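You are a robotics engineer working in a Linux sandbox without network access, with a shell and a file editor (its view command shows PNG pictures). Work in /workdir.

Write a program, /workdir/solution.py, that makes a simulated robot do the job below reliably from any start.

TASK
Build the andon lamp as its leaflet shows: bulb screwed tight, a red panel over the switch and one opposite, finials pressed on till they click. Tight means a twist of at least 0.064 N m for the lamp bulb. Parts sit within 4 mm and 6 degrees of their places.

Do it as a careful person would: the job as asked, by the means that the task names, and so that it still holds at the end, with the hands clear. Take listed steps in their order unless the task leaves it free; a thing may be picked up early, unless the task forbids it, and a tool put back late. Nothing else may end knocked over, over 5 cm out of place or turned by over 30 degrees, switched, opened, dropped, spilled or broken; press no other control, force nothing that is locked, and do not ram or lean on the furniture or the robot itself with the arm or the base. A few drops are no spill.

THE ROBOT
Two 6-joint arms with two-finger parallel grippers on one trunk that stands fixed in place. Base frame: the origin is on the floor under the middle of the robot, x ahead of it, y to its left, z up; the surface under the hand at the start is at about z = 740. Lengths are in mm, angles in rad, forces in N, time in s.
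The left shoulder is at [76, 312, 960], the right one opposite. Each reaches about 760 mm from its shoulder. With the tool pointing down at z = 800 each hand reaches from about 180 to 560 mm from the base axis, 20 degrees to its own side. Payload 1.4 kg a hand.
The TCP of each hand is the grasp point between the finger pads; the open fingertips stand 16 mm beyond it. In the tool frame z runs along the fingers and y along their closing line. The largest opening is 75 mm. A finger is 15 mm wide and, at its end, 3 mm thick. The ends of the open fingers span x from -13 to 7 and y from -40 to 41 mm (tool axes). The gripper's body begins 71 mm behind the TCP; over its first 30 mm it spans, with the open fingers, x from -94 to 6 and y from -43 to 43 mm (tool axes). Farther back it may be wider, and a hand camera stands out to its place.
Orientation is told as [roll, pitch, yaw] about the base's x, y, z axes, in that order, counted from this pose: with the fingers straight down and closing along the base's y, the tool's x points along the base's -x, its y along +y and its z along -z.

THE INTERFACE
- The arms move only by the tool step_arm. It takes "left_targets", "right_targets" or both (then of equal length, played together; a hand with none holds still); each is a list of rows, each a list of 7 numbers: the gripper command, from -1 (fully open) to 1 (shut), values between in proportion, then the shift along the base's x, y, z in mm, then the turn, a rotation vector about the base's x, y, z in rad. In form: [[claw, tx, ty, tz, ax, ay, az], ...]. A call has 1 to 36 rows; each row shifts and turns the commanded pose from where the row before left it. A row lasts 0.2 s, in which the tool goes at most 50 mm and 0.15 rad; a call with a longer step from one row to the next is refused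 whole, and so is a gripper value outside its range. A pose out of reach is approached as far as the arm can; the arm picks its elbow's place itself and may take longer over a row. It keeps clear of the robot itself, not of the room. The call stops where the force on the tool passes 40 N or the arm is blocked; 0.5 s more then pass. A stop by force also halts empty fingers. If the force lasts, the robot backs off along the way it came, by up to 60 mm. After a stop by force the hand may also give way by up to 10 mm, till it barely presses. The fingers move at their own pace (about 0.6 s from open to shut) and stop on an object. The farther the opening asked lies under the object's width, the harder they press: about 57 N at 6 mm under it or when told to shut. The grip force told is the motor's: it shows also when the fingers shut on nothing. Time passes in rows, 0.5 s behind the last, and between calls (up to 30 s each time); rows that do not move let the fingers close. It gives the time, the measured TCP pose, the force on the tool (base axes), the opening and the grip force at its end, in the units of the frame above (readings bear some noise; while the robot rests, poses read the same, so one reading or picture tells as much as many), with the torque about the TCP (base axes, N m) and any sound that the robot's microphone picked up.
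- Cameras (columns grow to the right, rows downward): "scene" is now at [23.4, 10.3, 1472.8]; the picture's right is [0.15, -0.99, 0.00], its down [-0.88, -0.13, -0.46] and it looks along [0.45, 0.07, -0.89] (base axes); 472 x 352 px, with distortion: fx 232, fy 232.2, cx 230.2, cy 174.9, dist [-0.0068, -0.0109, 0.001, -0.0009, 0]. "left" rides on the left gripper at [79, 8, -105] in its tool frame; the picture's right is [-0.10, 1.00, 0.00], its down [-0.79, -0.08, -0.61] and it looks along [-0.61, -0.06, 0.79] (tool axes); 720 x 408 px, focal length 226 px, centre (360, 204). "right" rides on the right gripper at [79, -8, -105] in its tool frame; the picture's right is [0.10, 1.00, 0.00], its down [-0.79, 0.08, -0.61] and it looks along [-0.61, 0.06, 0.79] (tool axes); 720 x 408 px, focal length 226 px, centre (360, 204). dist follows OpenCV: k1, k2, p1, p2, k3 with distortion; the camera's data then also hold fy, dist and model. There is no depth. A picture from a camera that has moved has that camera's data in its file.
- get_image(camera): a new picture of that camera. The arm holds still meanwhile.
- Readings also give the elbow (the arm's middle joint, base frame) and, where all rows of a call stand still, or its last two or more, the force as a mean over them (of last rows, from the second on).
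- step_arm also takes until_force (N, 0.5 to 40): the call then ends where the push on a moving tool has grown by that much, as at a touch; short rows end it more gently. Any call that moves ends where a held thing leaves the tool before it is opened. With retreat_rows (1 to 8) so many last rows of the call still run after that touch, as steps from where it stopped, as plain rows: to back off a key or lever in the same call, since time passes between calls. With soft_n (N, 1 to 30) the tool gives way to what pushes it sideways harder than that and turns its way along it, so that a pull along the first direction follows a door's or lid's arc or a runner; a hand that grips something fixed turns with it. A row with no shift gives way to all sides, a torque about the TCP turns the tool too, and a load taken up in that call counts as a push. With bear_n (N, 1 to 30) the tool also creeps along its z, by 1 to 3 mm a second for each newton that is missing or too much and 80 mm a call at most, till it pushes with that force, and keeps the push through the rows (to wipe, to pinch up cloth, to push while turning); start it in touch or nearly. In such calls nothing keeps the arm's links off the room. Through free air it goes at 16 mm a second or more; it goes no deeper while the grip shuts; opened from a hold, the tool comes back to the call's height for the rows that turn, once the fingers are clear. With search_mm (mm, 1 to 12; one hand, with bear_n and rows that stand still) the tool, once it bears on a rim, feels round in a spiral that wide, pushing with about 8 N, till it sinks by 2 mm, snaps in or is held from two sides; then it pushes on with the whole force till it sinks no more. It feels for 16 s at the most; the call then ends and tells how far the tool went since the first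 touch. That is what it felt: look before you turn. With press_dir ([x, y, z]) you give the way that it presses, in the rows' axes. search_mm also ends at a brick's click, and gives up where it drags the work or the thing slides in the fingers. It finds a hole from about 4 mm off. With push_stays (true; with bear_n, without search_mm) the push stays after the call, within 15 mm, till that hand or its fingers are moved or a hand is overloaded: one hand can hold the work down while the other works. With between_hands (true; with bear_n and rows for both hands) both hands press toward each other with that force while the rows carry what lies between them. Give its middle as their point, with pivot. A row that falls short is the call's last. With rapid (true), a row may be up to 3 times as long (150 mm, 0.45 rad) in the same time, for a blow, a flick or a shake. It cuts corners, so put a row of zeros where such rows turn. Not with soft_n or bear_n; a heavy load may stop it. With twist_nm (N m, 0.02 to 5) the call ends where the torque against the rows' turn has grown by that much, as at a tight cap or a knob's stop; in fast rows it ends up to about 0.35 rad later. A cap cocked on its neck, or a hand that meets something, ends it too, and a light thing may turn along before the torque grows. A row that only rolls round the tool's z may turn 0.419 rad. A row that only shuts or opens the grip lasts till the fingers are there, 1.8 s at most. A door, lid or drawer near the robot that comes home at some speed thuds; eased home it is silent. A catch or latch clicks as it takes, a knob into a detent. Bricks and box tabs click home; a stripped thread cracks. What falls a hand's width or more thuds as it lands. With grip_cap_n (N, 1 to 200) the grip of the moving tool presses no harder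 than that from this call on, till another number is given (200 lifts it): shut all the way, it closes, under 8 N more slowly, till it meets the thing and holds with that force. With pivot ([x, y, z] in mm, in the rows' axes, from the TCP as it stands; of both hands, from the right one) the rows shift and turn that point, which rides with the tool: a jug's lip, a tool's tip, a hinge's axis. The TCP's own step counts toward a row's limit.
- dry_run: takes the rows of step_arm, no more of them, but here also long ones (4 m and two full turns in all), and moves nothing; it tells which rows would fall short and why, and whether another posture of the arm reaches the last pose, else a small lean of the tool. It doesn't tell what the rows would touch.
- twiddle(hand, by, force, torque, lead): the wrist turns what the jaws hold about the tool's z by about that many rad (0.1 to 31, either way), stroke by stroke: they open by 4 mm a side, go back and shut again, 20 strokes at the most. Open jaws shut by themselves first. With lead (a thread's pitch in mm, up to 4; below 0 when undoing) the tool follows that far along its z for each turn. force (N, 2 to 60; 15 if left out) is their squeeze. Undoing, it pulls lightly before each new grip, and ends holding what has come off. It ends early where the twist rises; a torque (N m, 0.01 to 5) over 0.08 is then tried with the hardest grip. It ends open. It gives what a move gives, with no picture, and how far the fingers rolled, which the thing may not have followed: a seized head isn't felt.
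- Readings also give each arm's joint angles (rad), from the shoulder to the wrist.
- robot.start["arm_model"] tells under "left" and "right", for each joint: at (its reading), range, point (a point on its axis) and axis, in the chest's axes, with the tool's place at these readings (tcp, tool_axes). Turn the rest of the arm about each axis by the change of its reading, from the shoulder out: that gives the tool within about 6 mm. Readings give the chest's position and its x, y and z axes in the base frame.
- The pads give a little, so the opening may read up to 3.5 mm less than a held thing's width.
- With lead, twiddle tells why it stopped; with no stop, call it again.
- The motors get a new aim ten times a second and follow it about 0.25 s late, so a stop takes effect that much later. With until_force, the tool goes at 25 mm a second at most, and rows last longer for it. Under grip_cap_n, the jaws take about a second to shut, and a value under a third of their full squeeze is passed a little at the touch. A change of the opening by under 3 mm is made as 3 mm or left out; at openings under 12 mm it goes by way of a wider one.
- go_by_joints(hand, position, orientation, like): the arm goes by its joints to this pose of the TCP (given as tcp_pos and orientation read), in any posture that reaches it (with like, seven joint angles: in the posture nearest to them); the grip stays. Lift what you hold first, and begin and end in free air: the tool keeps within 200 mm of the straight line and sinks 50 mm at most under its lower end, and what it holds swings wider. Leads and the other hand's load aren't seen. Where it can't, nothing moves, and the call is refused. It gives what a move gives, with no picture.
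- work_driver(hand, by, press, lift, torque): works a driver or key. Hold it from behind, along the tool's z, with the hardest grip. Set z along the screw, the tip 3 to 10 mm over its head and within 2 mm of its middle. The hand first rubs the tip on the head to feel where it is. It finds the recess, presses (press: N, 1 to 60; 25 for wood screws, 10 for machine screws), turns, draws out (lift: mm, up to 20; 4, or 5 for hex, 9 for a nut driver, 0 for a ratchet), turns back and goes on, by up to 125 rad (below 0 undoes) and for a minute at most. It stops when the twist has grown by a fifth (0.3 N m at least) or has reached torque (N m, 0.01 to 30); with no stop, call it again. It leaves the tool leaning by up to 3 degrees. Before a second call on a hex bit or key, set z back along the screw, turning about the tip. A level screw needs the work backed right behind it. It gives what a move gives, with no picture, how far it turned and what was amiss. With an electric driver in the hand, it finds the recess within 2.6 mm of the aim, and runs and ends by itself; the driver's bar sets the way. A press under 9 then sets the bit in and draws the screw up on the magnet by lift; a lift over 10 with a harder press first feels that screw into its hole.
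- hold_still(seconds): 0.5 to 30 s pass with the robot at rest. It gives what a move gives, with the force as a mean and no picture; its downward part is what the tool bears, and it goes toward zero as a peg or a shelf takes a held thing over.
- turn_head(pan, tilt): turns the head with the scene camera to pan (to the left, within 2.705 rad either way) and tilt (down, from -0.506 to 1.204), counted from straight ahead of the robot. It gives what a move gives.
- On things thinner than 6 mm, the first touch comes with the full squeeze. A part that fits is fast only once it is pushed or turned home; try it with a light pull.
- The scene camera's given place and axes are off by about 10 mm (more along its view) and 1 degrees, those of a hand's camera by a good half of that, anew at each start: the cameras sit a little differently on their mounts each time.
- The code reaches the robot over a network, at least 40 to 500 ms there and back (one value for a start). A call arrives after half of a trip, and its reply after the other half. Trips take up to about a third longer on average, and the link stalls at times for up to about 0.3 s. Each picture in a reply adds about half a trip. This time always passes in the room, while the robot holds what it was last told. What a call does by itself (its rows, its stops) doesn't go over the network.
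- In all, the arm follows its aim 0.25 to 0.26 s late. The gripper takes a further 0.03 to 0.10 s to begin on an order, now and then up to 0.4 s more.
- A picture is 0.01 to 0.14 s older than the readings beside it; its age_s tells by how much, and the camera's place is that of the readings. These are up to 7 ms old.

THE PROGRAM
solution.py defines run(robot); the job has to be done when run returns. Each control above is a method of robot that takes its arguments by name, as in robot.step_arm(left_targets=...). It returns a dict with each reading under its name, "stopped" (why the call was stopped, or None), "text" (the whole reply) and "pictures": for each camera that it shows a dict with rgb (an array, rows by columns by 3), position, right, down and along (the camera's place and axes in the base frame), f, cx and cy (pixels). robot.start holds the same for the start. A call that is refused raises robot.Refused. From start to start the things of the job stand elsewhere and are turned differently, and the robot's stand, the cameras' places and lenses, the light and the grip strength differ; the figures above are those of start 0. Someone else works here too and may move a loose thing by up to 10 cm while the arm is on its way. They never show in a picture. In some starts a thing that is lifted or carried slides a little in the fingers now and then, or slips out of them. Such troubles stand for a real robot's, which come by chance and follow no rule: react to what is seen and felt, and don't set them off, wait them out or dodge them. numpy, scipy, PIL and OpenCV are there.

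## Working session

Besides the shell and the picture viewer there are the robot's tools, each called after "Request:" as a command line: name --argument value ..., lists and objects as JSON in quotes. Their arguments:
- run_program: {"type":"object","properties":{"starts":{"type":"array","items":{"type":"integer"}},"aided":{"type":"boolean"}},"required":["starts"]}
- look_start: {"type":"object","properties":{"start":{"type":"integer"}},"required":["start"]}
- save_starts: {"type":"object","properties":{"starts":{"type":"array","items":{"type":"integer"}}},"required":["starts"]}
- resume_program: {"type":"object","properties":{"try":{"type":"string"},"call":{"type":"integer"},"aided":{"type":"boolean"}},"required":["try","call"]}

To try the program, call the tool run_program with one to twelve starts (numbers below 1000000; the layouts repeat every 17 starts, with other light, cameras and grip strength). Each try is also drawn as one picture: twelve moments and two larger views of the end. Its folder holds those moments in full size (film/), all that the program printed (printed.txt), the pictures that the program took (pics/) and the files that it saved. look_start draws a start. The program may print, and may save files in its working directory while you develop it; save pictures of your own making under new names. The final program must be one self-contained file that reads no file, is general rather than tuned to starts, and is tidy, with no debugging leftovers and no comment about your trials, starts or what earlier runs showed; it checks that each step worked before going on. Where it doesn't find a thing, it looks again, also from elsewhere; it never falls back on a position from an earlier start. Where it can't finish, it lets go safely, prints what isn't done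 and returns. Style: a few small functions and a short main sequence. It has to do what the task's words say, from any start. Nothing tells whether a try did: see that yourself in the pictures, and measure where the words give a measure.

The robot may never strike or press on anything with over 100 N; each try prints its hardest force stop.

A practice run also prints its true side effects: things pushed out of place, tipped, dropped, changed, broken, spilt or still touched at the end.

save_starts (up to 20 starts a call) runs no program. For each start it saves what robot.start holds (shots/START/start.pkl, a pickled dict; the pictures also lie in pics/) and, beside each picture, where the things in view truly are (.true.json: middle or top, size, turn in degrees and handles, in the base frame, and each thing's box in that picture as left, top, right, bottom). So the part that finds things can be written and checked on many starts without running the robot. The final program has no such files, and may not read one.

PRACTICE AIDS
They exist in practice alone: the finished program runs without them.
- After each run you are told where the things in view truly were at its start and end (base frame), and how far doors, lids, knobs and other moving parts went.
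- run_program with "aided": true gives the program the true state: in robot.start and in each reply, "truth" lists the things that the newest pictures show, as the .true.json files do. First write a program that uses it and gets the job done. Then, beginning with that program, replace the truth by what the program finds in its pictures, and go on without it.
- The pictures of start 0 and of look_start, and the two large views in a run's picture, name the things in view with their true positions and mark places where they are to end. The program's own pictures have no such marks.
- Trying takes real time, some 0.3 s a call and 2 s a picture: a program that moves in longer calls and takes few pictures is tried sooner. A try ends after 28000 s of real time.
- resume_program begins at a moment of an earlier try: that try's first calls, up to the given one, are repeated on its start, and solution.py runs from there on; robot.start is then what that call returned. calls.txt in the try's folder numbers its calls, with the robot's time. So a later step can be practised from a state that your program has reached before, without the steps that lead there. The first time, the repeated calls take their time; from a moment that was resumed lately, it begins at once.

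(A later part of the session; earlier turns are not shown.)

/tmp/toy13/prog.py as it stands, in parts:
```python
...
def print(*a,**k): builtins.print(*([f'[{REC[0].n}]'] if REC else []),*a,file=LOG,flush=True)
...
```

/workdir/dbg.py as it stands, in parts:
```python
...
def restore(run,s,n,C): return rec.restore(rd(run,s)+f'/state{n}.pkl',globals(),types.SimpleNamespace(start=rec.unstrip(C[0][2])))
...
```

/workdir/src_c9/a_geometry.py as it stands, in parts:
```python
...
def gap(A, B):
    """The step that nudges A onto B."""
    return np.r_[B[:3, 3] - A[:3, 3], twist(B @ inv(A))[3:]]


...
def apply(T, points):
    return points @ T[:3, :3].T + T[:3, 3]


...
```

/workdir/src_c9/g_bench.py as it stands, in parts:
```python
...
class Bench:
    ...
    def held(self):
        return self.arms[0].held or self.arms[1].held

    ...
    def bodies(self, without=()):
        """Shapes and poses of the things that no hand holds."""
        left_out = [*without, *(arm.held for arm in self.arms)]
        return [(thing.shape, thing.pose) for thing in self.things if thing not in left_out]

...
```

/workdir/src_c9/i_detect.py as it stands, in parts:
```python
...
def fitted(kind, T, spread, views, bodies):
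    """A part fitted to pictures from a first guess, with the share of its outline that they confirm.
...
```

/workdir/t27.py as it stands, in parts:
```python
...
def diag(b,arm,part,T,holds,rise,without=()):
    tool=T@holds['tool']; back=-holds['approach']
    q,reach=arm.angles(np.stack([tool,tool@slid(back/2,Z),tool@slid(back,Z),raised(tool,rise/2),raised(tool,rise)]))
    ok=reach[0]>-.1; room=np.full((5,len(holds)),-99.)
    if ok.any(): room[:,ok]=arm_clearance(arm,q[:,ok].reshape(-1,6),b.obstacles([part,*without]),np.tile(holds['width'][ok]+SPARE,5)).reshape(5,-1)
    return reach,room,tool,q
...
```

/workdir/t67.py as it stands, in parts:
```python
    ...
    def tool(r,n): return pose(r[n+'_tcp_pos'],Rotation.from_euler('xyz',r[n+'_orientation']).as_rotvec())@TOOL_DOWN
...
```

```bash
cd /workdir && cat src/l_survey.py src/p_job.py src/z_main.py
```

```text
# ---------------------------------------------------------------- searching the bench

KIT = {"battery": 1, "holder": 1, "bulb": 1, "plain rail": 2, "lipped rail": 2, "finial": 4,
       "post": 4, "red panel": 2, "cream panel": 2}


def missing(bench, kind):
    return KIT[kind] - sum(thing.kind == kind for thing in bench.things)


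def glance(bench, points, wish, distance, arms=None, liking=lambda eye: 1):
    """A picture from where a hand shows most of the points wished for, in a list that is empty if there is none."""
    arm, q = best_viewpoint(bench, arms or bench.arms, points, wish, distance, liking)
    if not arm:
        return []
    bench.travel(arm, q, shake=False)
    view = bench.look(arm)
    return [study(bench, view)] if view.placed else []


def close_view(bench, part, earlier):
    """A glance at a part from near by, and from another side than the earlier ones."""
    def liking(eye):
        sides = [norm(np.cross(unit(eye - middle), unit(view.pose[:3, 3] - middle))) for view in earlier]
        return min(sides + [0.75]) / norm(eye - middle)

    middle, points = part.pose[:3, 3], apply(part.pose, skin(part.shape, 6))
    points = points[RANDOM.choice(len(points), 40)]
    return glance(bench, points, np.ones(40), (150, 300), liking=liking)


def examine(bench, part):
    """Measures a part by close pictures from new sides till two fits agree; forgets it if it is not there."""
    views, part.doubted = [], False
    for least in (POSSIBLE, 0.2, 0.24, 0.24):
        views += close_view(bench, part, views) or close_view(bench, part, views)
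        if views:
            bench.things.remove(part)
            if part.rest is None:
                found = fitted(part.kind, part.pose, LYING_ASLANT / 2, views[-3:], bench.bodies())
            else:
                found = detect(bench, part.kind, views, floor_grid(bench, 4, part.pose[:3, 3], 35), part)
            print("  examined", part.kind, part.pose[:3, 3].round(), [(round(v.quality, 2), round(norm((v.pose - part.pose)[:3, 3]))) for v in views], found and (found.pose[:3, 3].round(), found.rest, getattr(found, "flat", 0), round(np.degrees(np.arccos(found.pose[2, 2].clip(-1, 1)))), round(found.share, 2), round(found.merit, 2), true(part.kind, found.pose[:3, 3])))  #dbg
            keep(bench, part, views, found)  #dbg
            if not found or found.merit < least:
                return False
            change = gap(nearest_alike(part.kind, part.pose, found.pose), found.pose)
            part.pose, part.rest = found.pose, found.rest
            bench.things.append(part)
            if len(views) > 1 and found.merit > LIKELY and norm(change[:3]) < 3 and norm(change[3:]) < 0.25:
                break
    return True


def note_parts(bench, kind, views, places):
    """Adds the missing parts of a kind that the pictures show; gives the places that are still open."""
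    doubts = 0
    while missing(bench, kind) and views and doubts < 2:
        part = detect(bench, kind, views, places)
        if not part or part.merit < POSSIBLE:
            break
        print("  found", kind, part.pose[:3, 3].round(), part.rest, round(part.merit, 2), true(kind, part.pose[:3, 3]))  #dbg
        bench.things.append(part)
        if not examine(bench, part):
            doubts, places = doubts + 1, places[norm(places - part.pose[:3, 3], axis=1) > 30]
    return places


def look_round(bench, kinds, centre, radius, batches, views=()):
    """Takes batches of pictures round a point from ever new places, till no part of these kinds is missing."""
    points, views = floor_grid(bench, 20, centre, radius), list(views)
    points = points[bench.obstacles().gaps(points) > 5]
    wish, places = np.ones(len(points)), dict.fromkeys(kinds, floor_grid(bench, 4, centre, radius))
    for shots in batches if len(points) else ():
        if any(missing(bench, kind) for kind in kinds):
            for view in (view for _ in range(shots) for view in glance(bench, points, wish, (185, 380))):
                wish *= 1 - 0.97 * insight(view, view.pose, points, view.sees(bench.bodies()) + view.others)
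                views.append(view)
            places = {kind: note_parts(bench, kind, views[-9:], places[kind]) for kind in kinds}
    return views


def catch_up(bench):
    """Examines the parts that are in doubt, and looks for those that went astray round where they were."""
    if bench.held():
        return
    for part in [thing for thing in bench.things if thing.doubted]:
        if not examine(bench, part):
            bench.lose(part, part.pose[:3, 3])
    while bench.astray:
        kind, place = bench.astray.pop()
        look_round(bench, [kind], place, 150, (2, 2, 2))


def calibrate(bench):
    """Parks the arms, and finds where their cameras sit."""
    start = bench.robot.start
    for arm in bench.arms:
        arm.claw, arm.lens = 0.6, View(start["pictures"][arm.name])
        arm.move([PARKED])
        calibrate_mount(arm, [arm.lens, arm.picture()], [start[arm.name + "_grip_width"], arm.width])
    return True


def find_board(bench):
    """Finds the board and the leaflet with the head camera."""
    for pan, tilt in ((None, None), (0.1, 1.0), (-0.2, 0.9), (0.4, 0.9)):
        if pan is not None:
            bench.robot.turn_head(pan=pan, tilt=tilt)
        view = bench.head_view()
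        if bench.find_board(view):
            bench.find_leaflet(view)
            bench.overview = study(bench, view)
            return True
    raise Setback("the board with the lamp base is not in sight")


def get_bearings(bench, arm):
    """Shows the board to a hand's camera from high up, for a first measure of the arm's errors."""
    corners = np.c_[70 * np.array(CORNERS), np.full(4, BASE_TOP + 1)]
    if not glance(bench, corners, np.ones(4), (330, 420), [arm]):
        raise Setback(f"the {arm.name} hand's camera does not find the board")
    return True


def redness(bench, panel, views):
    """How red the pictures show the faces of a panel."""
    points = apply(panel.pose, np.array(list(itertools.product(range(-35, 36, 7), (-2.1, 2.1), range(-48, 49, 8)))))
    red, total = 0, 1e-6
    for view in views:
        shown = insight(view, view.pose, points, view.sees(bench.bodies()) + view.others)
        red, total = red + shown @ probe(view, points[None])[0][0, :, 0], total + shown.sum()
    return red / total


def survey(bench):
    """Looks for all loose parts, and tells the red panels from the cream ones."""
    views = look_round(bench, KIT, 0 * X, 700, (6, 3, 3), [bench.overview])
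    panels = sorted((t for t in bench.things if "panel" in t.kind), key=lambda panel: -redness(bench, panel, views))
    print("  panels", [(p.kind[0], round(redness(bench, p, views), 2)) for p in panels])  #dbg
    for panel, kind in zip(panels, 2 * ["red panel"] + 2 * ["cream panel"]):
        panel.kind, panel.shape = kind, SHAPES[kind]
    return True


# ---------------------------------------------------------------- the steps of the job

FINISHED_LAMP = Shape(box("dark", 150, 150, (0, 200)))
EASY_REACH, MOST_DRAWN, HARD_TO_TAKE = 450, 40, 10


def carry(bench, move, seat=None):
    """Carries a move out."""
    if move.cost == np.inf:
        raise Setback("no hand finds a way to do it")
    print("  move", move.part.kind, move.arm.name, round(move.cost, 1), move.part.pose[:3, 3], "to", move.goal[:3, 3], move.rest, np.degrees(np.arccos(-np.array([(T @ move.hold["tool"])[2, 2] for T in (move.part.pose, move.goal)]).clip(-1, 1))).round(), move.hold["width"].round())  #dbg
    if not move.arm.held:
        take(bench, move)
    if move.rest is None:
        put_in(bench, seat, move)
    else:
        put_down(bench, move)


def parts_for(bench, kind):
    """The parts of a kind that are still to go in; if none is known, the whole bench is searched."""
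    def known():
        return [thing for thing in bench.things if thing.kind == kind and not thing.seated]

    if not known():
        look_round(bench, [kind], 0 * X, 700, (5, 3, 3, 3))
    if not known():
        raise Setback(f"no {kind} is in sight")
    return known()


def way_to_free(bench, part, move):
    """The move, or if that is dear, one that clears the way to the part."""
    others = in_the_way(bench, part) if move.cost > 20 and not bench.held() else ()
    return cheapest(way_aside(bench, other, [part]) for other in others) if others else move


def next_move(bench, seat):
    """The best move towards filling a seat: into the seat, to a handier place, or out of the way."""
    held = bench.held()
    if held and held.kind != seat.kind:
        return way_aside(bench, held)
    parts = [held] if held else parts_for(bench, seat.kind)
    move = cheapest(seat.best_move(bench, part, first_holds(bench, part)) for part in parts)
    move.cost += 3 * held.balks if held else 0
    if move.cost > 9:
        move = cheapest([move] + [way_aside(bench, part) for part in parts])
    part = move.part or parts[RANDOM.integers(len(parts))]
    move = way_to_free(bench, part, move)
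    part.doubted = move.cost == np.inf and not held
    return move


def fill(bench, seat):
    """One step towards a seat with its part in it and made fast; tells whether it is so."""
    catch_up(bench)
    if not seat.part:
        carry(bench, next_move(bench, seat), seat)
    elif not seat.fast:
        (screw_bulb if seat.kind == "bulb" else press_finial)(bench, seat)
    return seat.part and seat.fast


def shut_in(bench, part, home):
    """Whether the lamp, as it will be when a part's turn comes, keeps the hands from that part."""
    if norm((part.pose - home)[:2, 3]) > 260 or part.balks > 4:
        return False
    order = [seat.kind for seat in bench.seats]
    gone = [t for t in bench.things if t.kind in order[:order.index(part.kind)]] + [part, bench.base]
    lamp = SHAPES["base"] if order.index(part.kind) < 3 else FINISHED_LAMP
    price = pick_price(bench, part, bench.obstacles(gone, [(lamp, home)]))
    bare = bench.obstacles(thing for thing in bench.things if thing.kind in HOLDS)
    return price > HARD_TO_TAKE and price >= pick_price(bench, part, bare) + 2


def make_room(bench):
    """One step towards a base within easy reach, with no part left where the lamp would shut it in."""
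    catch_up(bench)
    if bench.held():
        return carry(bench, way_aside(bench, bench.held()))
    drawn = np.clip(inv(bench.arms[0].stand)[0, 3] - EASY_REACH, 0, MOST_DRAWN)
    goal = home = pose(-drawn * (drawn > 15) * X)
    trapped = [part for part in bench.loose() if shut_in(bench, part, home)]
    for part in trapped:
        bare = bench.obstacles([part, bench.base], [(SHAPES["base"], home)])
        if part.pose[0, 3] > 60 and abs(part.pose[1, 3]) < 130 and pick_price(bench, part, bare) > HARD_TO_TAKE / 2:
            goal = pose(-60 * X) @ home
    if norm((goal - bench.base.pose)[:2, 3]) > 8:
        track = Obstacles([(SHAPES["base"], goal), (SHAPES["base"], bench.base.pose)])
        for part in bench.loose():
            if track.clearance(part.shape, part.pose[None], 5)[0] < 12:
                return carry(bench, way_aside(bench, part))
        return slide_base(bench, goal)
    if trapped:
        part = trapped[0]
        move = way_to_free(bench, part, way_aside(bench, part))
        part.doubted, part.balks = move.cost == np.inf, part.balks + 1
        return carry(bench, move)
    return True


def stand_clear(bench):
    """Puts back what a hand still holds, and parks the arms."""
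    for arm in sorted(bench.arms, key=lambda arm: arm.held is None):
        if arm.held:
            put_down(bench, arm.way_back)
        bench.travel(arm, PARKED, shake=False)
    return True


def persist(bench, name, tries, step, *details):
    """Repeats a step, through all setbacks, till it tells that it is done; tells whether it came to that."""
    trouble = "it takes too many moves"
    for _ in range(tries):
        try:
            if step(bench, *details):
                return True
        except (Setback, bench.robot.Refused) as setback:
            print("  setback:", setback)  #dbg
            trouble = setback
        for arm in (arm for arm in bench.arms if arm.lost_hold()):
            bench.lose(arm.held, (arm.tool @ arm.held.pose)[:3, 3])
            arm.held = None
    print(f"Could not {name}: {trouble}.")
    return False


def run(robot):
    bench = Bench(robot)
    bench = resume(bench)  #dbg
    verbs = {"bulb": "screw in", "finial": "press on"}
    job = [(f"{verbs.get(seat.kind, 'put in')} a {seat.kind}", 20, fill, seat) for seat in bench.seats]
    steps = [("calibrate the cameras", 2, calibrate), ("find the board", 2, find_board)]
    steps += [("get a hand's bearings", 6, get_bearings, arm) for arm in bench.arms]
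    steps += [("find the parts", 4, survey), ("make room", 20, make_room), *job]
    steps = steps[len(steps) - getattr(bench, "left", len(steps)):]  #dbg
    while steps and persist(bench, *steps[0]):
        steps.pop(0)
        checkpoint(bench, steps)  #dbg
    if steps:
        print("Not done:", ", ".join(name for name, *_ in steps[-len(job):]))
    persist(bench, "draw the hands clear", 6, stand_clear)
    report(bench)  #dbg
```

```bash
cd /workdir && cat /tmp/a.txt /tmp/b.txt | tail -n 12; ls held | wc -l; grep -n "def fitted" -A22 src/i_detect.py; grep -n -i "panel" src/b_parts.py; grep -n "def finger_solids" -A22 src/b_parts.py
```

```text
81 288 289
91 391 392
64
165:def fitted(kind, T, spread, views, bodies):
166-    """A part fitted to pictures from a first guess, with the share of its outline that they confirm.
167-
168-    Each picture after the first may lie a little off, as the cameras' places are not known exactly.
169-    """
170-    def model(x):
171-        shifts = np.r_[0, 0, x[6:]].reshape(-1, 2)
172-        return [[(SHAPES[kind], pose([*shift, 0]) @ inv(view.pose) @ nudged(T, x[:6]))]
173-                for view, shift in zip(views, shifts)]
174-
175-    cover = block_diag(np.diag(spread ** 2) if spread.ndim == 1 else spread, 0.4 * np.eye(2 * len(views) - 2))
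176-    fit = Fit(views, model, [view.sees(bodies) + view.others for view in views], cover, 3.0)
177-    unsure = fit.unsure()
178-    blurs = [blur for blur in (6, 3.5, 2) if blur < 0.6 * unsure] + [1.2]
179-    part = Thing(kind, nudged(T, fit.search(blurs, 60 + 60 * len(blurs)).refine().x[:6]))
180-    part.share, part.length = (value[0] for value in fit.support())
181-    part.merit = 0.6 * part.share
182-    return part
183-
184-
185-def level(kind, rest, T):
186-    """The pose near T in which a part lies flat on the board or the table."""
187-    flat = resting(kind, rest)
87:    "red panel": Shape(box("light", 99, 4, 124) + box("red", 83, 4.04, 108)),
88:    "cream panel": Shape(box("light", 99, 4, 124) + box("cream", 83, 4.04, 108)),
51:def finger_solids(side, carriage):
52-    """A finger with its pad in the plane y = 0, on the side of y with the given sign."""
53-    bend = [(5.4, 0, -10), (5.4, 7.7, -10), (-28.5, 7.7, -10), (-28.5, 0.7, -10)]
54-    tip = [(5.7, 0, 16), (5.7, 2.7, 16), (-6.4, 2.7, 16), (-6.4, 0, 16)]
55-    root = [(9, 4, -62.1), (9, 22.7, -62.1), (-60, 23.2, -62.1), (-78.2, 4.8, -62.1), (5.5, 23.3, -46.9)]
56-    solids = [("black", np.array(bend + tip, float)), ("black", np.array(bend + root, float))]
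57-    if carriage:
58-        solids += box("black", (-62.4, 5.6), (4, 23.8), (-66.7, -62.1))
59-        solids += box("black", (-12, 5.6), (-34.8, 4), (-66.7, -62.1))
60-        solids += box("black", (-12, 3.6), (-34.8, -5), (-74, -66.7))
61-    return placed(solids, np.diag([1, side, 1, 1]))
62-
63-
64-def palm_solids(side):
65-    outline = [(-8, -38.1), (-8, 42.7), (-46, -38.2), (-46, 38), (-80, -36), (-80, 36)]
66-    plate = np.array([(x, y, z) for x, y in outline for z in (-84, -78.5)])
67-    solids = box("black", (-22, -1.7), (-37, 43.6), (-78.5, -70.8)) + [("black", plate)]
68-    return placed(solids, np.diag([1, side, 1, 1]))
69-
70-
71-MOTOR = Shape(lathe("black", [(62, -190), (62, -85)], (-44, 0)))
72-HEEL = Shape(box("black", (-104, -70), 86, (-101, -71)))
73-BRACKET = Shape(box("black", (-15, 70), 40, (-140, -105)) + box("black", (62, 104), 56, (-138, -93)))
```

```bash
cd /workdir && cat > t73.py <<'E'
from dbg import *
import sys
def load(f):
    b,name,v,taken,tr=rec.restore(f,globals(),None); v.rgb=cv2.imdecode(v.rgb,1); return b,b.arms[name=='right'],v,taken,tr
def pivot_cover(tool,T,sig):
    c=apply(tool,8*Z); ax=tool[:3,1]; g=np.r_[np.cross(ax,T[:3,3]-c),ax]*sig
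    turn=block_diag(tool[:3,:3],tool[:3,:3])
    return np.outer(g,g)+turn@np.diag(np.array([0.8,0.3,0.8,0.01,0.005,0.01])**2)@turn.T
if __name__=='__main__':
  for s in sys.argv[1:]:
    for f in sorted(glob.glob(f'held/{s}_*.pkl'),key=lambda f:int(f.split('_')[-1][:-4])):
        b,a,v,taken,tr=load(f); tool=a.tool; T=tool@taken; k=a.held.kind
        e=tr[0]-T[:3,3]; ex=e@T[:3,0]; ez=e[2]
        fits=[fitted(k,T,pivot_cover(tool,T,sg),[v],b.bodies()) for sg in (0.003,0.08,0.08)]
        print(f.split('_')[-1][:-4],'true ex %.1f ez %.1f tilt %d |'%(ex,ez,tr[2]),' | '.join('%.2f ex %5.1f ez %4.1f rot %4.0f'%(p.share,(p.pose-T)[:3,3]@T[:3,0],(p.pose-T)[2,3],1e3*gap(T,p.pose)[3:]@T[:3,1]) for p in fits))
E
OMP_NUM_THREADS=1 python t73.py 28_81 28_91
```

```text
127 true ex 169.5 ez -175.4 tilt 2 | 0.77 ex   0.3 ez -0.4 rot    1 | 0.77 ex  -0.4 ez -0.2 rot   14 | 0.76 ex  -0.4 ez -0.2 rot   14
129 true ex -1.1 ez 0.7 tilt 0 | 0.76 ex   0.2 ez -0.4 rot    1 | 0.76 ex  -0.2 ez -0.3 rot   11 | 0.76 ex  -0.5 ez -0.2 rot   15
135 true ex 165.2 ez -176.5 tilt 2 | 0.77 ex   0.3 ez -0.4 rot    2 | 0.76 ex   0.1 ez -0.2 rot    5 | 0.75 ex  -0.6 ez -0.2 rot   16
141 true ex 160.7 ez -179.4 tilt 2 | 0.75 ex   0.1 ez  0.1 rot   -0 | 0.77 ex   0.4 ez  0.0 rot   -5 | 0.77 ex   0.3 ez  0.0 rot   -4
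148 true ex 0.1 ez 0.5 tilt 5 | 0.75 ex   0.2 ez  0.1 rot   -0 | 0.79 ex   1.6 ez  0.5 rot  -28 | 0.78 ex   1.6 ez  0.5 rot  -28
150 true ex 158.3 ez -174.3 tilt 2 | 0.70 ex   0.2 ez  0.0 rot   -0 | 0.76 ex   1.6 ez  0.6 rot  -26 | 0.69 ex  -0.1 ez -0.2 rot    6
156 true ex 157.9 ez -179.2 tilt 2 | 0.72 ex   0.2 ez  0.0 rot   -0 | 0.76 ex   2.1 ez  0.6 rot  -38 | 0.76 ex   2.1 ez  0.7 rot  -38
162 true ex 166.9 ez -185.4 tilt 2 | 0.67 ex   0.1 ez -0.0 rot    1 | 0.71 ex   2.5 ez  0.8 rot  -45 | 0.71 ex   2.6 ez  0.8 rot  -45
169 true ex 174.7 ez -177.8 tilt 2 | 0.69 ex   0.3 ez -0.1 rot    0 | 0.76 ex   3.4 ez  1.2 rot  -63 | 0.76 ex   3.5 ez  1.2 rot  -63
171 true ex 2.8 ez 1.7 tilt 4 | 0.68 ex   0.2 ez -0.1 rot    0 | 0.75 ex   3.5 ez  1.1 rot  -64 | 0.75 ex   3.5 ez  1.1 rot  -64
176 true ex 159.7 ez -179.3 tilt 2 | 0.69 ex   0.3 ez -0.1 rot    0 | 0.77 ex   4.0 ez  1.4 rot  -72 | 0.77 ex   4.0 ez  1.5 rot  -71
181 true ex 163.9 ez -175.6 tilt 2 | 0.67 ex   0.3 ez -0.1 rot    0 | 0.73 ex   4.6 ez  1.8 rot  -84 | 0.73 ex   4.6 ez  1.8 rot  -85
187 true ex 183.0 ez -173.8 tilt 2 | 0.65 ex   0.3 ez -0.1 rot   -0 | 0.76 ex   5.6 ez  1.6 rot -103 | 0.76 ex   5.6 ez  1.6 rot -103
189 true ex 183.4 ez -172.0 tilt 2 | 0.65 ex   0.3 ez -0.1 rot   -0 | 0.74 ex   5.5 ez  1.7 rot -101 | 0.74 ex   5.5 ez  1.7 rot -101
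195 true ex 176.0 ez -181.5 tilt 2 | 0.65 ex   0.1 ez  0.2 rot   -0 | 0.74 ex   5.5 ez  1.9 rot -102 | 0.73 ex   5.6 ez  1.8 rot -103
201 true ex 178.6 ez -175.8 tilt 2 | 0.61 ex   0.2 ez -0.0 rot   -0 | 0.74 ex   7.1 ez  2.3 rot -130 | 0.74 ex   7.0 ez  2.3 rot -128
208 true ex 185.5 ez -174.8 tilt 2 | 0.59 ex   0.3 ez -0.1 rot   -1 | 0.75 ex   7.4 ez  2.2 rot -137 | 0.74 ex   7.4 ez  2.2 rot -137
210 true ex 185.1 ez -172.5 tilt 2 | 0.62 ex   0.3 ez -0.0 rot   -0 | 0.74 ex   7.4 ez  2.3 rot -136 | 0.74 ex   7.4 ez  2.3 rot -136
215 true ex 185.8 ez -176.4 tilt 2 | 0.63 ex   0.1 ez  0.2 rot   -1 | 0.73 ex   7.6 ez  2.2 rot -141 | 0.73 ex   7.7 ez  2.2 rot -141
221 true ex 176.9 ez -176.2 tilt 2 | 0.61 ex   0.3 ez -0.0 rot   -1 | 0.76 ex   8.3 ez  2.3 rot -151 | 0.75 ex   8.3 ez  2.3 rot -151
227 true ex 193.9 ez -172.9 tilt 1 | 0.57 ex   0.3 ez -0.1 rot   -0 | 0.74 ex   8.9 ez  2.1 rot -164 | 0.75 ex   8.9 ez  2.1 rot -164
229 true ex 197.7 ez -175.7 tilt 1 | 0.59 ex   0.1 ez  0.1 rot   -0 | 0.73 ex   8.8 ez  2.2 rot -163 | 0.73 ex   8.8 ez  2.2 rot -163
235 true ex 197.7 ez -175.3 tilt 1 | 0.55 ex   0.1 ez -0.1 rot   -0 | 0.75 ex   9.4 ez  2.1 rot -173 | 0.75 ex   9.4 ez  2.1 rot -173
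241 true ex 198.7 ez -173.4 tilt 1 | 0.59 ex   0.2 ez  0.1 rot   -1 | 0.71 ex  10.1 ez  2.2 rot -187 | 0.71 ex  10.0 ez  2.3 rot -186
248 true ex 195.4 ez -174.3 tilt 1 | 0.56 ex   0.3 ez -0.1 rot   -1 | 0.75 ex  10.5 ez  2.5 rot -192 | 0.75 ex  10.5 ez  2.5 rot -192
250 true ex 197.5 ez -172.2 tilt 1 | 0.54 ex   0.1 ez  0.0 rot   -1 | 0.76 ex  10.4 ez  2.5 rot -191 | 0.76 ex  10.4 ez  2.5 rot -190
256 true ex 193.2 ez -180.9 tilt 1 | 0.59 ex   0.2 ez  0.2 rot   -1 | 0.70 ex  10.7 ez  2.6 rot -198 | 0.70 ex  10.6 ez  2.7 rot -197
262 true ex 186.1 ez -178.2 tilt 1 | 0.61 ex   0.2 ez  0.2 rot   -1 | 0.72 ex  11.3 ez  2.8 rot -207 | 0.72 ex  11.3 ez  2.8 rot -207
269 true ex 196.1 ez -173.5 tilt 0 | 0.55 ex   0.3 ez -0.0 rot   -1 | 0.67 ex   8.7 ez  1.7 rot -158 | 0.67 ex   8.8 ez  1.9 rot -160
271 true ex 194.6 ez -167.1 tilt 0 | 0.56 ex   0.2 ez -0.1 rot   -1 | 0.68 ex  12.2 ez  3.1 rot -224 | 0.73 ex  12.2 ez  3.0 rot -226
277 true ex 200.4 ez -168.4 tilt 0 | 0.58 ex   0.2 ez  0.2 rot   -1 | 0.71 ex  12.7 ez  2.4 rot -237 | 0.69 ex  12.6 ez  2.5 rot -234
283 true ex 198.1 ez -178.3 tilt 0 | 0.55 ex   0.3 ez  0.0 rot   -1 | 0.75 ex  13.3 ez  2.6 rot -245 | 0.75 ex  13.4 ez  2.6 rot -245
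235 true ex -1.7 ez 0.5 tilt 0 | 0.79 ex   0.1 ez -0.1 rot    0 | 0.79 ex   0.1 ez -0.1 rot    0 | 0.79 ex   0.2 ez -0.1 rot    0
237 true ex 169.8 ez -171.1 tilt 2 | 0.77 ex   0.2 ez -0.1 rot    0 | 0.77 ex   0.2 ez -0.1 rot   -1 | 0.77 ex   0.2 ez -0.1 rot    0
242 true ex 163.3 ez -180.5 tilt 2 | 0.76 ex   0.1 ez  0.1 rot   -0 | 0.78 ex   0.4 ez -0.1 rot   -4 | 0.78 ex   0.4 ez -0.1 rot   -4
248 true ex 168.7 ez -178.5 tilt 2 | 0.74 ex   0.1 ez  0.2 rot   -1 | 0.75 ex   0.5 ez  0.1 rot   -8 | 0.75 ex   0.5 ez  0.0 rot   -8
255 true ex 171.4 ez -172.8 tilt 2 | 0.76 ex   0.2 ez  0.3 rot   -1 | 0.78 ex   0.5 ez  0.1 rot   -8 | 0.77 ex   0.5 ez  0.1 rot   -7
257 true ex 172.0 ez -176.5 tilt 2 | 0.76 ex   0.2 ez  0.3 rot   -1 | 0.77 ex   0.5 ez  0.1 rot   -7 | 0.77 ex   0.5 ez  0.1 rot   -7
263 true ex 173.8 ez -178.7 tilt 2 | 0.74 ex   0.3 ez  0.7 rot   -1 | 0.77 ex   1.2 ez  0.3 rot  -19 | 0.77 ex   1.2 ez  0.3 rot  -19
268 true ex 171.0 ez -181.0 tilt 2 | 0.73 ex   0.3 ez  1.1 rot   -3 | 0.77 ex   1.5 ez  0.4 rot  -26 | 0.77 ex   1.5 ez  0.4 rot  -26
274 true ex -0.0 ez 0.3 tilt 2 | 0.73 ex   0.2 ez  0.5 rot   -1 | 0.78 ex   1.6 ez  0.5 rot  -28 | 0.78 ex   1.6 ez  0.5 rot  -28
276 true ex 174.0 ez -178.7 tilt 2 | 0.70 ex   0.2 ez  0.6 rot   -1 | 0.75 ex   1.6 ez  0.5 rot  -29 | 0.75 ex   1.6 ez  0.5 rot  -28
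282 true ex 168.8 ez -171.8 tilt 2 | 0.70 ex   0.2 ez  0.4 rot   -1 | 0.79 ex   1.9 ez  0.5 rot  -33 | 0.79 ex   1.9 ez  0.5 rot  -33
288 true ex 167.4 ez -180.5 tilt 2 | 0.66 ex   0.1 ez -0.0 rot   -0 | 0.76 ex   2.6 ez  0.8 rot  -47 | 0.75 ex   2.6 ez  0.8 rot  -48
295 true ex 2.0 ez 1.1 tilt 3 | 0.69 ex   0.2 ez -0.0 rot   -0 | 0.77 ex   3.0 ez  1.0 rot  -56 | 0.78 ex   3.0 ez  1.0 rot  -55
297 true ex 2.6 ez 0.9 tilt 4 | 0.66 ex   0.2 ez  0.0 rot   -0 | 0.77 ex   3.3 ez  0.8 rot  -59 | 0.77 ex   3.3 ez  0.8 rot  -59
302 true ex 178.9 ez -180.0 tilt 2 | 0.66 ex   0.2 ez -0.0 rot   -0 | 0.74 ex   3.6 ez  1.0 rot  -65 | 0.74 ex   3.6 ez  1.0 rot  -65
308 true ex 175.5 ez -174.7 tilt 2 | 0.66 ex   0.2 ez -0.0 rot   -0 | 0.77 ex   4.0 ez  1.1 rot  -74 | 0.77 ex   4.0 ez  1.1 rot  -74
315 true ex 2.9 ez 1.6 tilt 3 | 0.66 ex   0.3 ez -0.1 rot   -1 | 0.77 ex   4.8 ez  1.3 rot  -89 | 0.77 ex   4.8 ez  1.3 rot  -89
317 true ex 181.2 ez -176.3 tilt 2 | 0.67 ex   0.2 ez -0.0 rot   -0 | 0.77 ex   4.9 ez  1.3 rot  -90 | 0.76 ex   4.8 ez  1.3 rot  -89
322 true ex 183.8 ez -174.1 tilt 2 | 0.67 ex   0.3 ez -0.0 rot   -0 | 0.76 ex   4.8 ez  1.3 rot  -89 | 0.76 ex   4.8 ez  1.3 rot  -89
328 true ex 184.1 ez -181.2 tilt 2 | 0.67 ex   0.3 ez -0.1 rot   -0 | 0.74 ex   4.8 ez  1.3 rot  -88 | 0.74 ex   4.7 ez  1.4 rot  -87
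335 true ex 3.0 ez 1.4 tilt 3 | 0.64 ex   0.3 ez -0.1 rot   -1 | 0.76 ex   4.7 ez  1.5 rot  -89 | 0.75 ex   4.8 ez  1.4 rot  -89
337 true ex 182.3 ez -177.4 tilt 2 | 0.67 ex   0.3 ez -0.0 rot   -0 | 0.76 ex   4.8 ez  1.4 rot  -89 | 0.76 ex   4.8 ez  1.4 rot  -89
342 true ex 190.5 ez -177.9 tilt 1 | 0.62 ex   0.2 ez -0.0 rot   -1 | 0.73 ex   4.7 ez  1.4 rot  -90 | 0.73 ex   4.8 ez  1.4 rot  -90
348 true ex 188.3 ez -178.4 tilt 1 | 0.64 ex   0.3 ez -0.1 rot   -0 | 0.76 ex   5.9 ez  1.6 rot -111 | 0.75 ex   6.0 ez  1.6 rot -111
355 true ex 190.9 ez -174.8 tilt 1 | 0.60 ex   0.3 ez -0.1 rot   -1 | 0.73 ex   5.8 ez  1.5 rot -110 | 0.73 ex   5.8 ez  1.5 rot -110
357 true ex 191.5 ez -175.2 tilt 1 | 0.64 ex   0.3 ez -0.2 rot   -0 | 0.74 ex   5.9 ez  1.5 rot -110 | 0.75 ex   6.0 ez  1.4 rot -111
363 true ex 192.5 ez -171.9 tilt 1 | 0.58 ex   0.1 ez -0.1 rot   -1 | 0.70 ex   6.7 ez  1.5 rot -125 | 0.70 ex   6.7 ez  1.5 rot -125
369 true ex 194.5 ez -174.6 tilt 1 | 0.59 ex   0.3 ez -0.1 rot   -1 | 0.71 ex   7.3 ez  1.7 rot -136 | 0.71 ex   7.3 ez  1.7 rot -137
375 true ex 6.6 ez 3.2 tilt 3 | 0.58 ex   0.3 ez -0.1 rot   -0 | 0.76 ex   7.8 ez  2.0 rot -146 | 0.76 ex   7.8 ez  2.0 rot -146
377 true ex 191.2 ez -175.2 tilt 1 | 0.59 ex   0.3 ez  0.0 rot   -1 | 0.76 ex   7.8 ez  2.0 rot -146 | 0.76 ex   7.8 ez  2.0 rot -147
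382 true ex 189.5 ez -177.4 tilt 1 | 0.60 ex   0.3 ez -0.1 rot   -1 | 0.77 ex   8.7 ez  2.1 rot -161 | 0.76 ex   8.7 ez  2.1 rot -162
387 true ex 7.5 ez 2.7 tilt 2 | 0.58 ex   0.4 ez  0.0 rot   -1 | 0.72 ex   8.8 ez  1.7 rot -165 | 0.72 ex   8.8 ez  1.8 rot -164
```

```bash
cd /workdir && for s in 84 86 96; do echo "=== $s"; grep -n "red panel\|cream panel" runs/025_start$s/log.txt | grep "==" ; done; for s in 80 81 82 83 84 85 86 90 91 93 94 96; do echo "== $s"; awk '/== .*panel/{p=1} /== .*rail/{p=0} p' runs/025_start$s/log.txt | grep -E "\] +check" | sed 's/np.float64//g; s/array//g; s/  */ /g' | cut -c1-170; done
```

```text
=== 84
181:[358] == red panel [55.  0.] call 358 t=1227 cpu=341
310:[528] == red panel [-55.   0.] call 528 t=1705 cpu=416
=== 86
200:[395] == red panel [55.  0.] call 395 t=1406 cpu=342
267:[494] == red panel [-55.   0.] call 494 t=1711 cpu=389
=== 96
164:[303] == red panel [55.  0.] call 303 t=1018 cpu=265
202:[357] == red panel [-55.   0.] call 357 t=1180 cpu=296
220:[381] == cream panel [ 0. 55.] call 381 t=1254 cpu=309
236:[403] == cream panel [  0. -55.] call 403 t=1321 cpu=320
== 80
[470] check 0.69 0.0 0 [ 0. 0. 0. -0. 0. 0.] 0.0 0 [ -0.6 -0.9 -0.1 -2.9 -14.7 -2.9] (([-0. , -0.5, 0.2]), -85.0, 0)
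[472] check 0.65 0.75 357 [ 0.2 0. 0. 0.5 -8. -6.5] 0.75 366 [ 0.8 0.2 3. 5.9 -8.4 -7.1] (([ 0.2, -0.1, 0.2]), -85.0, 0)
[494] check 0.64 0.71 15 [-0.1 -0. 0. 0. -0.7 -0.9] 0.74 18 [ 0.5 -0.2 -0.3 -4.8 -9.9 -1.9] (([ 0.7, -1.1, 0.2]), -85.0, 0)
[496] check 0.66 0.79 408 [ 0.1 0. 0. -0.4 6.4 2.4] 0.82 399 [ 0.2 0.1 -0.8 39.7 11.8 5.9] (([ 0.6, -1. , 0.2]), -85.0, 0)
[517] check 0.59 0.53 70 [ 0. -0. 0. 0.3 -0.1 -6.2] 0.68 36 [ 0.4 -0.2 0.7 -12.1 2.2 -27.7] (([2.3, 0.3, 0.2]), 5.0, 0)
[540] check 0.6 0.12 1 [ 0. 0. 0. 0. -0. 0.] 0.33 3 [ 0.8 2.2 -1.2 10.2 -15.5 -15.4] (([-0. , 0.3, 0.2]), 5.0, 0)
[543] check 0.43 0.57 485 [ 0.1 -0. -0. -5.4 0. 0.6] 0.79 418 [ 2. 2.4 11.1 53. 33.6 2.5] (([-0. , 0.3, 0.2]), 5.0, 0)
[545] check 0.66 0.54 745 [-0.2 -0. -0.3 -5.3 -0.7 -0. ] 0.62 655 [ 0. 0. -0.9 -6.8 -1. -0.2] (([0. , 0.3, 0.2]), 5.0, 0)
== 81
[475] check 0.64 0.04 31 [ 0. -0. -0. 0. 0. 0.2] 0.59 214 [ 12.9 2.7 -13.3 -277.3 8.6 -28.1] (([ 71.7, 13.3, -84.8]), -179.0, 90)
[477] check 0.58 0.08 289 [ 0.1 -0. 0. 0.1 0.7 0.8] 0.17 508 [ 4. 2.3 -8.2 -151.3 -218.9 -20.7] (([ 67.7, 12.6, -86.8]), -179.0, 90)
[479] check 0.55 0.09 776 [ 0.1 -0. 0.1 -0.1 0.9 0.9] 0.3 882 [ 7. 5. -8.7 24.9 -220.9 35.4] (([ 67.7, 12.7, -86.8]), -179.0, 90)
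[556] check 0.64 0.18 12 [ 0. 0. -0. 0. 0.1 0.3] 0.14 9 [ -0.6 1.4 11.1 4.5 -15.1 4.6] (([ 0.4, -0.6, 0.2]), -90.0, 0)
[558] check 0.61 0.67 375 [ 0.2 -0. 0. 0.3 -6.8 -1.8] 0.69 432 [ 2.1 0.6 12.3 3.8 -1. -3. ] (([ 0.5, -0.2, 0.2]), -90.0, 0)
== 82
[341] check 0.73 0.03 1 [ 0. 0. 0. 0. 0. -0.] 0.01 1 [-0. 0.3 -0.2 -2.4 3.7 -0.9] (([ 1.3, -0.1, 0.2]), -90.0, 0)
[343] check 0.62 0.66 424 [ 0.2 0.1 0.1 -0.8 -7.8 -1.4] 0.68 446 [ 1.2 -0.5 4.6 -10.8 -6.4 -1.2] (([ 1.3, -0.4, 0.2]), -90.0, 0)
[366] check 0.63 0.0 0 [ 0. 0. 0. 0. 0. -0.] 0.29 6 [-0.6 -1.4 0.5 -6.1 -4.4 -3.1] (([ 0.2, -1.8, 0.2]), -90.0, 0)
[368] check 0.65 0.66 621 [-0.2 -0.1 -0. 0.6 3. -1.7] 0.72 653 [ 1.5 -0.4 4.2 44.7 -51. 10.8] (([ 0.2, -1.4, 0.2]), -90.0, 0)
[390] check 0.62 0.71 18 [-0. -0.3 0. 2.4 -0.1 -4.6] 0.77 21 [ -0.4 -1.5 -0.2 -14.6 -3.1 -2.7] (([ 1.6, -0.3, 0.2]), 0.0, 0)
[392] check 0.58 0.6 258 [ 0.1 -0.3 0.1 2.7 0.5 0.3] 0.63 255 [ -0.2 -1.3 -0.3 -11.2 22.5 0.2] (([ 1.5, -0.1, 0.2]), 0.0, 0)
[413] check 0.59 0.0 0 [ 0. 0. 0. 0. 0. -0.] 0.0 0 [-1.8 -0.4 -0.2 -1.2 0.9 -3.9] (([-0.4, -0.7, 0.2]), 0.0, 0)
[416] check 0.67 0.67 484 [-0.1 0. -0.1 4.2 -0.7 2.8] 0.86 541 [-6. -1.1 7.4 13.1 21.2 7.5] (([ 0.2, -0.4, 0.2]), 0.0, 0)
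[418] check 0.79 0.68 589 [-0. 0.3 -0. 3.7 0.1 2.9] 0.79 697 [ -4.8 -0.8 7.1 14.1 -23.5 -3.8] (([ 0. , -0.3, 0.2]), 0.0, 0)
== 83
[319] check 0.67 0.19 9 [ 1. -0. -0.2 3. 9.2 -8.4] 0.0 3 [ 0.2 -0.6 3.3 103.2 30. -14.2] (([1. , 0.1, 0.2]), -90.0, 0)
[321] check 0.58 0.69 358 [ 0.2 0.2 -0.4 1.2 0.2 -0.4] 0.3 480 [ -5. 0.4 -1.4 34.2 102. -49.2] (([1. , 0.3, 0.2]), -90.0, 0)
[342] check 0.61 0.65 90 [ 0. -0. 0. -0.2 0.1 -12. ] 0.12 151 [ -1.1 0.1 1. -7.1 -140.4 -3.1] (([-0.2, -0.5, 0.2]), -90.0, 0)
[362] check 0.62 0.61 136 [-0. 0.2 -0.1 -2. -0.1 -5.2] 0.63 113 [ 0.4 0.3 2.6 -1.5 59.6 -19. ] (([0.9, 0.7, 0.2]), 0.0, 0)
[384] check 0.57 0.66 79 [ 0. 0.2 -0. -2.1 -0.2 -8.3] 0.21 79 [ 0.4 -0.4 1.5 113.8 23.4 35.2] (([ 1. , -0.3, 0.2]), 1.0, 0)
== 84
[441] check 0.55 0.08 183 [-0.2 -0. -0. 0.1 -2. -2.2] 0.34 371 [-19.3 5.4 30. 35.1 37. -3.6] (([-36.3, -0.4, -5.8]), -89.0, 26)
[443] check 0.53 0.17 608 [-0.5 0.2 -0.1 -0.2 0.1 8.6] 0.26 858 [-16.2 2.5 19.9 62.1 -37.1 -14.6] (([-36.7, 0.2, -5.8]), -89.0, 26)
[445] check 0.49 0.11 836 [-0.2 0.1 -0.1 -1.2 2.8 8.7] 0.21 1323 [-14.6 2.9 19.6 -2.1 0.8 20.1] (([-36.8, 0.1, -5.8]), -89.0, 26)
[498] check 0.49 0.27 273 [ 0.3 0. 0. -0.3 5.6 0.8] 0.72 336 [-0.2 1.4 28.8 1.6 20.1 18.9] (([ 0.8, -0.6, 22.2]), -88.0, 2)
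[500] check 0.35 0.24 715 [ 0.5 0.1 0.1 -0.9 7.4 0.4] 0.55 691 [ 8.3 -0.2 22.7 -42.5 -118. 6.6] (([ 0.7, -0.3, 22.2]), -88.0, 2)
[502] check 0.44 0.2 883 [-0. 0. -0.1 -0.4 -3.6 -4.9] 0.61 937 [ 3.6 0.3 23.3 -31.9 -72.7 21.1] (([ 0.7, -0.3, 22.2]), -88.0, 2)
[526] check 0.52 0.15 15 [ 0. 0. -0. -0. 0.3 0.3] 0.0 0 [ 2.9 -6.1 -1.8 84. 7.1 -35.9] (([1.3, 0.2, 0.2]), -89.0, 0)
[528] check 0.54 0.73 566 [ 0.5 0. -0.1 -0.1 -15.7 -0.1] 0.75 567 [ 1.4 0. -0.7 -0.5 -16.1 0.2] (([1.1, 0.6, 0.2]), -89.0, 0)
== 85
[319] check 0.64 0.0 0 [ 0. 0. 0. 0. 0. -0.] 0.0 0 [-0.8 1.2 0.4 -1.7 0.6 1.5] (([ 0.2, -0.4, 0.2]), -90.0, 0)
[321] check 0.67 0.75 393 [-0.1 0.1 -0.3 1. -0.5 0.5] 0.8 378 [ 1.5 -0.4 -2.7 7.9 8.8 8.5] (([ 0.2, -0.1, 0.2]), -90.0, 0)
[342] check 0.63 0.83 33 [ 0.2 0. 0. -0. 2.2 0.8] 0.73 36 [ -1.3 -1.4 0.5 -18.7 27.9 -4.2] (([ 0. , -0.9, 0.2]), -90.0, 0)
[344] check 0.72 0.51 390 [ 0.7 -0. -0.4 2.6 -7.5 -3.9] 0.57 372 [ 1.8 -0.2 -0.6 -1.5 -19.2 -2.9] (([ 0. , -0.5, 0.2]), -90.0, 0)
[363] check 0.64 0.74 57 [-0. 0.1 0. -0.5 0. 0.7] 0.78 60 [ 0.3 -0.3 0.9 -6. 3.8 -7.4] (([1.8, 0.5, 0.2]), 0.0, 0)
[384] check 0.59 0.0 0 [0. 0. 0. 0. 0. 0.] 0.49 6 [-0.9 0.8 0. 4.9 0.6 -5.1] (([1.3, 0.7, 0.2]), 0.0, 0)
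[387] check 0.48 0.84 255 [-0. 0. -0. -0.4 -0.2 -4.8] 0.88 490 [ 2.7 0.5 9.5 2.6 46. -5.7] (([1.3, 0.6, 0.2]), 0.0, 0)
== 86
[434] check 0.62 0.09 29 [-0. 0. -0. 0. -0. -0.1] 0.2 280 [-10.9 0.3 7.9 108.1 13.1 30.3] (([-32.6, 4. , -9.8]), -109.0, 34)
[436] check 0.54 0.21 176 [-0.1 0. 0. -0. -1.3 3.7] 0.24 375 [ -7.8 0.1 8.9 34.6 -34.1 15.3] (([-32.5, 3.7, -9.8]), -109.0, 34)
[438] check 0.54 0.09 629 [-0.3 0.1 -0.1 -0.1 -2.7 2.9] 0.13 1055 [ -16.1 5. 7.3 -22.8 -308.5 -42.1] (([-32.5, 3.2, -9.8]), -109.0, 34)
[494] check 0.58 0.59 175 [0.5 0. 0. 0.1 4.7 5.8] 0.64 186 [ 0.3 -0.6 20.9 15.1 -6.1 8.9] (([0.5, 1.1, 0.2]), -93.0, 0)
== 90
[415] check 0.67 0.22 6 [0. 0. 0. 0. 0. 0.] 0.17 6 [-0.4 -1.3 -0.3 -0.9 2.7 -7.2] (([-0.2, -1. , 0.2]), -90.0, 0)
[417] check 0.61 0.79 247 [-0. -0. 0. 0.1 -5.1 -3.8] 0.79 252 [ 0.2 -1.5 1.4 3.9 -7.5 -6.3] (([-0.2, -0.8, 0.2]), -90.0, 0)
[440] check 0.57 0.09 6 [ 0.5 -0.1 0.2 -1.8 4. -21.4] 0.02 3 [ -0.5 -0. 0. -3.9 21.6 -16.7] (([-0. , -0.6, 0.2]), -90.0, 0)
[442] check 0.55 0.57 667 [ 0. 0. -0.1 -0.5 7.6 -2.2] 0.58 634 [-0.9 -0.7 0.2 6.6 9.1 -0.3] (([-0.1, -0.8, 0.2]), -90.0, 0)
[463] check 0.58 0.32 48 [ 0. 0.3 -0. -2.5 -0. -0.4] 0.41 94 [ 0.1 0.2 2.8 -3.1 -37.4 1.4] (([ 1.9, -0.1, 0.2]), 0.0, 0)
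[465] check 0.63 0.78 332 [ 0. 0.3 -0.1 -3.5 0.8 4.2] 0.75 372 [-2.5 0.5 0.1 -5.5 14.4 -7.1] (([ 1.4, -0.1, 0.2]), 0.0, 0)
[487] check 0.66 0.0 0 [0. 0. 0. 0. 0. 0.] 0.04 1 [ 0.3 -0.7 0.5 -2.4 -8.1 3.2] (([ 1. , -0.1, 0.2]), 1.0, 0)
[489] check 0.59 0.8 216 [-0. 0. -0.1 -1.4 0.1 0.7] 0.85 227 [ -0.3 -5. 5.3 -171.6 5.9 1.5] (([ 0.7, -0.2, 0.2]), 0.0, 0)
== 91
[397] check 0.67 0.0 0 [0. 0. 0. 0. 0. 0.] 0.0 0 [-1.5 -2.2 -3. -8.7 9.9 7.5] (([ 0.7, -0.7, 0.2]), -89.0, 0)
[399] check 0.65 0.61 600 [ 0.1 -0.2 -0.1 -0.6 -1.8 3.6] 0.66 543 [ 2.5 -0.5 -0.7 3.9 -30.8 9.1] (([ 0.6, -0.1, 0.2]), -89.0, 0)
[428] check 0.59 0.54 78 [ 0.2 -0. 0. -0.1 1.2 -0.8] 0.7 87 [ 2.8 -0.7 5.4 119.7 -32.3 -22. ] (([ 1.1, -0.8, 0.2]), -90.0, 0)
[430] check 0.63 0.59 885 [ 0.3 -0.5 -0.2 -0.5 -3. -0.5] 0.61 903 [ 1.4 -1. -0.1 -2.6 -16.4 -7.2] (([ 1.1, -0.4, 0.2]), -90.0, 0)
[450] check 0.59 0.48 90 [ 0. 0. 0. 0.1 -0.2 -3.3] 0.37 96 [ 1. 0.7 1.3 -1.8 -3.5 -37.4] (([2.5, 0.3, 0.2]), 0.0, 0)
[452] check 0.53 0.68 480 [ 0.1 -0. 0.2 3.6 0.3 1.8] 0.7 507 [ 1.3 0.6 1.9 7.8 -31.9 -3.4] (([2.1, 0.4, 0.2]), 0.0, 0)
[475] check 0.59 0.61 62 [ 0. -0.1 0.1 0.6 -0.2 -2.3] 0.48 40 [ 0.3 1.3 6.5 -2.7 181.3 -52. ] (([1.6, 0.5, 0.2]), 0.0, 0)
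== 93
[410] check 0.73 0.0 0 [ 0. 0. 0. -0. 0. 0.] 0.0 0 [-0.8 -2.9 19.7 -0.5 6.5 -7.4] (([0.3, 0.7, 0.2]), -91.0, 0)
[412] check 0.62 0.69 372 [ 0. 0. -0.1 1.3 -2.6 -7.1] 0.6 520 [ -6. -0.9 10.4 76.8 -53.5 52.7] (([0.6, 0.3, 0.2]), -91.0, 0)
[434] check 0.6 0.82 30 [ 0. -0. -0. 0. 0.4 0.2] 0.69 45 [ 0. -1.8 -0.5 10.2 8.4 -21.4] (([ 1. , -2.6, 0.2]), -91.0, 0)
[436] check 0.68 0.58 645 [ 0.3 -0.1 -0.3 -1.3 -10.6 1.6] 0.5 860 [ 0.6 1.7 6.7 -37. -142.7 -31.7] (([ 0.7, -1.6, 0.2]), -91.0, 0)
[458] check 0.62 0.5 111 [ 0. 0. 0. 0.2 -0.1 -1.6] 0.64 86 [ 0.7 0.1 3.9 -3.9 124.6 -24.4] (([2.2, 0. , 0.2]), -1.0, 0)
[460] check 0.54 0.66 508 [0.1 0.4 0. 7. 0.2 4.7] 0.68 559 [ 2.3 1. 0.6 10.5 -37.2 -5.1] (([1.9, 0.1, 0.2]), -1.0, 0)
[483] check 0.56 0.61 92 [ 0. -0.1 0. 1. -0.1 -1.1] 0.63 100 [ -1.5 -0.4 0. -3. -13. 0.8] (([-0. , 0.1, 0.2]), -1.0, 0)
== 94
[424] check 0.72 0.0 0 [ 0. 0. 0. 0. 0. -0.] 0.0 0 [ -0.5 -0.2 1.7 -2.7 -10.5 -2.3] (([0.1, 0.1, 0.2]), -88.0, 0)
[426] check 0.59 0.64 219 [-0. -0. -0. -0. 2.4 -2.6] 0.69 264 [-3. -1.9 1.8 26.7 51.6 -0.3] (([-0.1, -0.5, 0.2]), -88.0, 0)
[449] check 0.55 0.65 40 [ 0.4 0. -0. -0.1 3.7 -2.2] 0.1 113 [ -2.1 -1.2 2.3 11.1 -133.6 4.2] (([ 1. , -3.1, 0.2]), -88.0, 0)
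[451] check 0.62 0.5 595 [ 0.4 -0.5 -0.5 2.2 3.8 -2.5] 0.47 640 [ -1.7 -1.7 -0.9 -23.9 -78. -91. ] (([ 0.9, -2.1, 0.2]), -88.0, 0)
[479] check 0.54 0.35 87 [-0. 0.5 -0.1 -5.2 -0.3 -5.2] 0.64 67 [ 0.9 2.8 6.4 20.6 160.3 -49.4] (([2.5, 0.7, 0.2]), 2.0, 0)
[481] check 0.48 0.6 487 [0.1 0.1 0.1 4.7 0.4 1.4] 0.75 543 [ 0.4 1.5 10. -3.3 52.2 -9.8] (([2.1, 0.7, 0.2]), 2.0, 0)
[483] check 0.69 0.66 479 [ 0.1 0.2 0.3 5. 0.3 -2. ] 0.69 469 [ 1.7 0.4 0.7 6.6 -1. -2.5] (([2.2, 0.6, 0.2]), 2.0, 0)
== 96
[325] check 0.59 0.0 0 [ 0. 0. 0. 0. 0. -0.] 0.53 47 [ -0.7 1.4 21.5 -10.6 2.1 21.6] (([ 0.4, 2.3, 20.2]), -88.0, 1)
[327] check 0.62 0.5 285 [ 0.1 -0. 0. -0. 3.5 4.4] 0.73 378 [-0.4 1.4 20. -0.7 6.7 7.3] (([ 0.5, 2.2, 20.2]), -88.0, 1)
[329] check 0.49 0.28 747 [-0. -0. 0.1 0.2 0.1 5.1] 0.66 833 [-0.1 2.3 19.6 2.3 -7.3 5.4] (([ 0.1, 2. , 20.2]), -88.0, 1)
[355] check 0.64 0.0 0 [0. 0. 0. 0. 0. 0.] 0.0 0 [-1.4 -0.7 -0.6 1.3 2.1 -2.1] (([-0.2, -0.7, 0.2]), -89.0, 0)
[357] check 0.57 0.68 552 [ 0. -0.2 -0.2 0.9 -0.1 1.1] 0.73 504 [ 1.2 -0.5 -1. 3.3 -10.5 4.5] (([-0.1, -0.2, 0.2]), -89.0, 0)
[379] check 0.62 0.84 39 [-0.1 -0. 0. -0. -1. -0.5] 0.84 36 [-0.1 -1.2 0.3 -5. -1. -0.7] (([ 0.8, -1.9, 0.2]), -90.0, 0)
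[381] check 0.53 0.81 561 [-0.1 -0.1 0.3 0.6 0.3 3.7] 0.85 537 [-0.6 -1.8 0.1 9. 8. 4.6] (([ 0.9, -1.7, 0.2]), -90.0, 0)
[403] check 0.61 0.89 57 [-0. -0.3 -0. 2.6 0. -2.3] 0.46 103 [ 1.2 1.7 3.3 -127. 173.3 40.8] (([2.3, 0.2, 0.2]), 0.0, 0)
[425] check 0.58 0.71 15 [ 0. -0.1 0. 0.7 -0. -0.9] 0.75 18 [-1.2 0.3 0. 8.6 -6. -0.1] (([1.2, 0.2, 0.2]), 0.0, 0)
[427] check 0.5 0.83 216 [ 0. -0.1 -0.3 0.1 0. -3.2] 0.89 274 [ 0.1 -3.3 -0.3 -63.6 4.1 -5.2] (([1. , 0.1, 0.2]), 0.0, 0)
```

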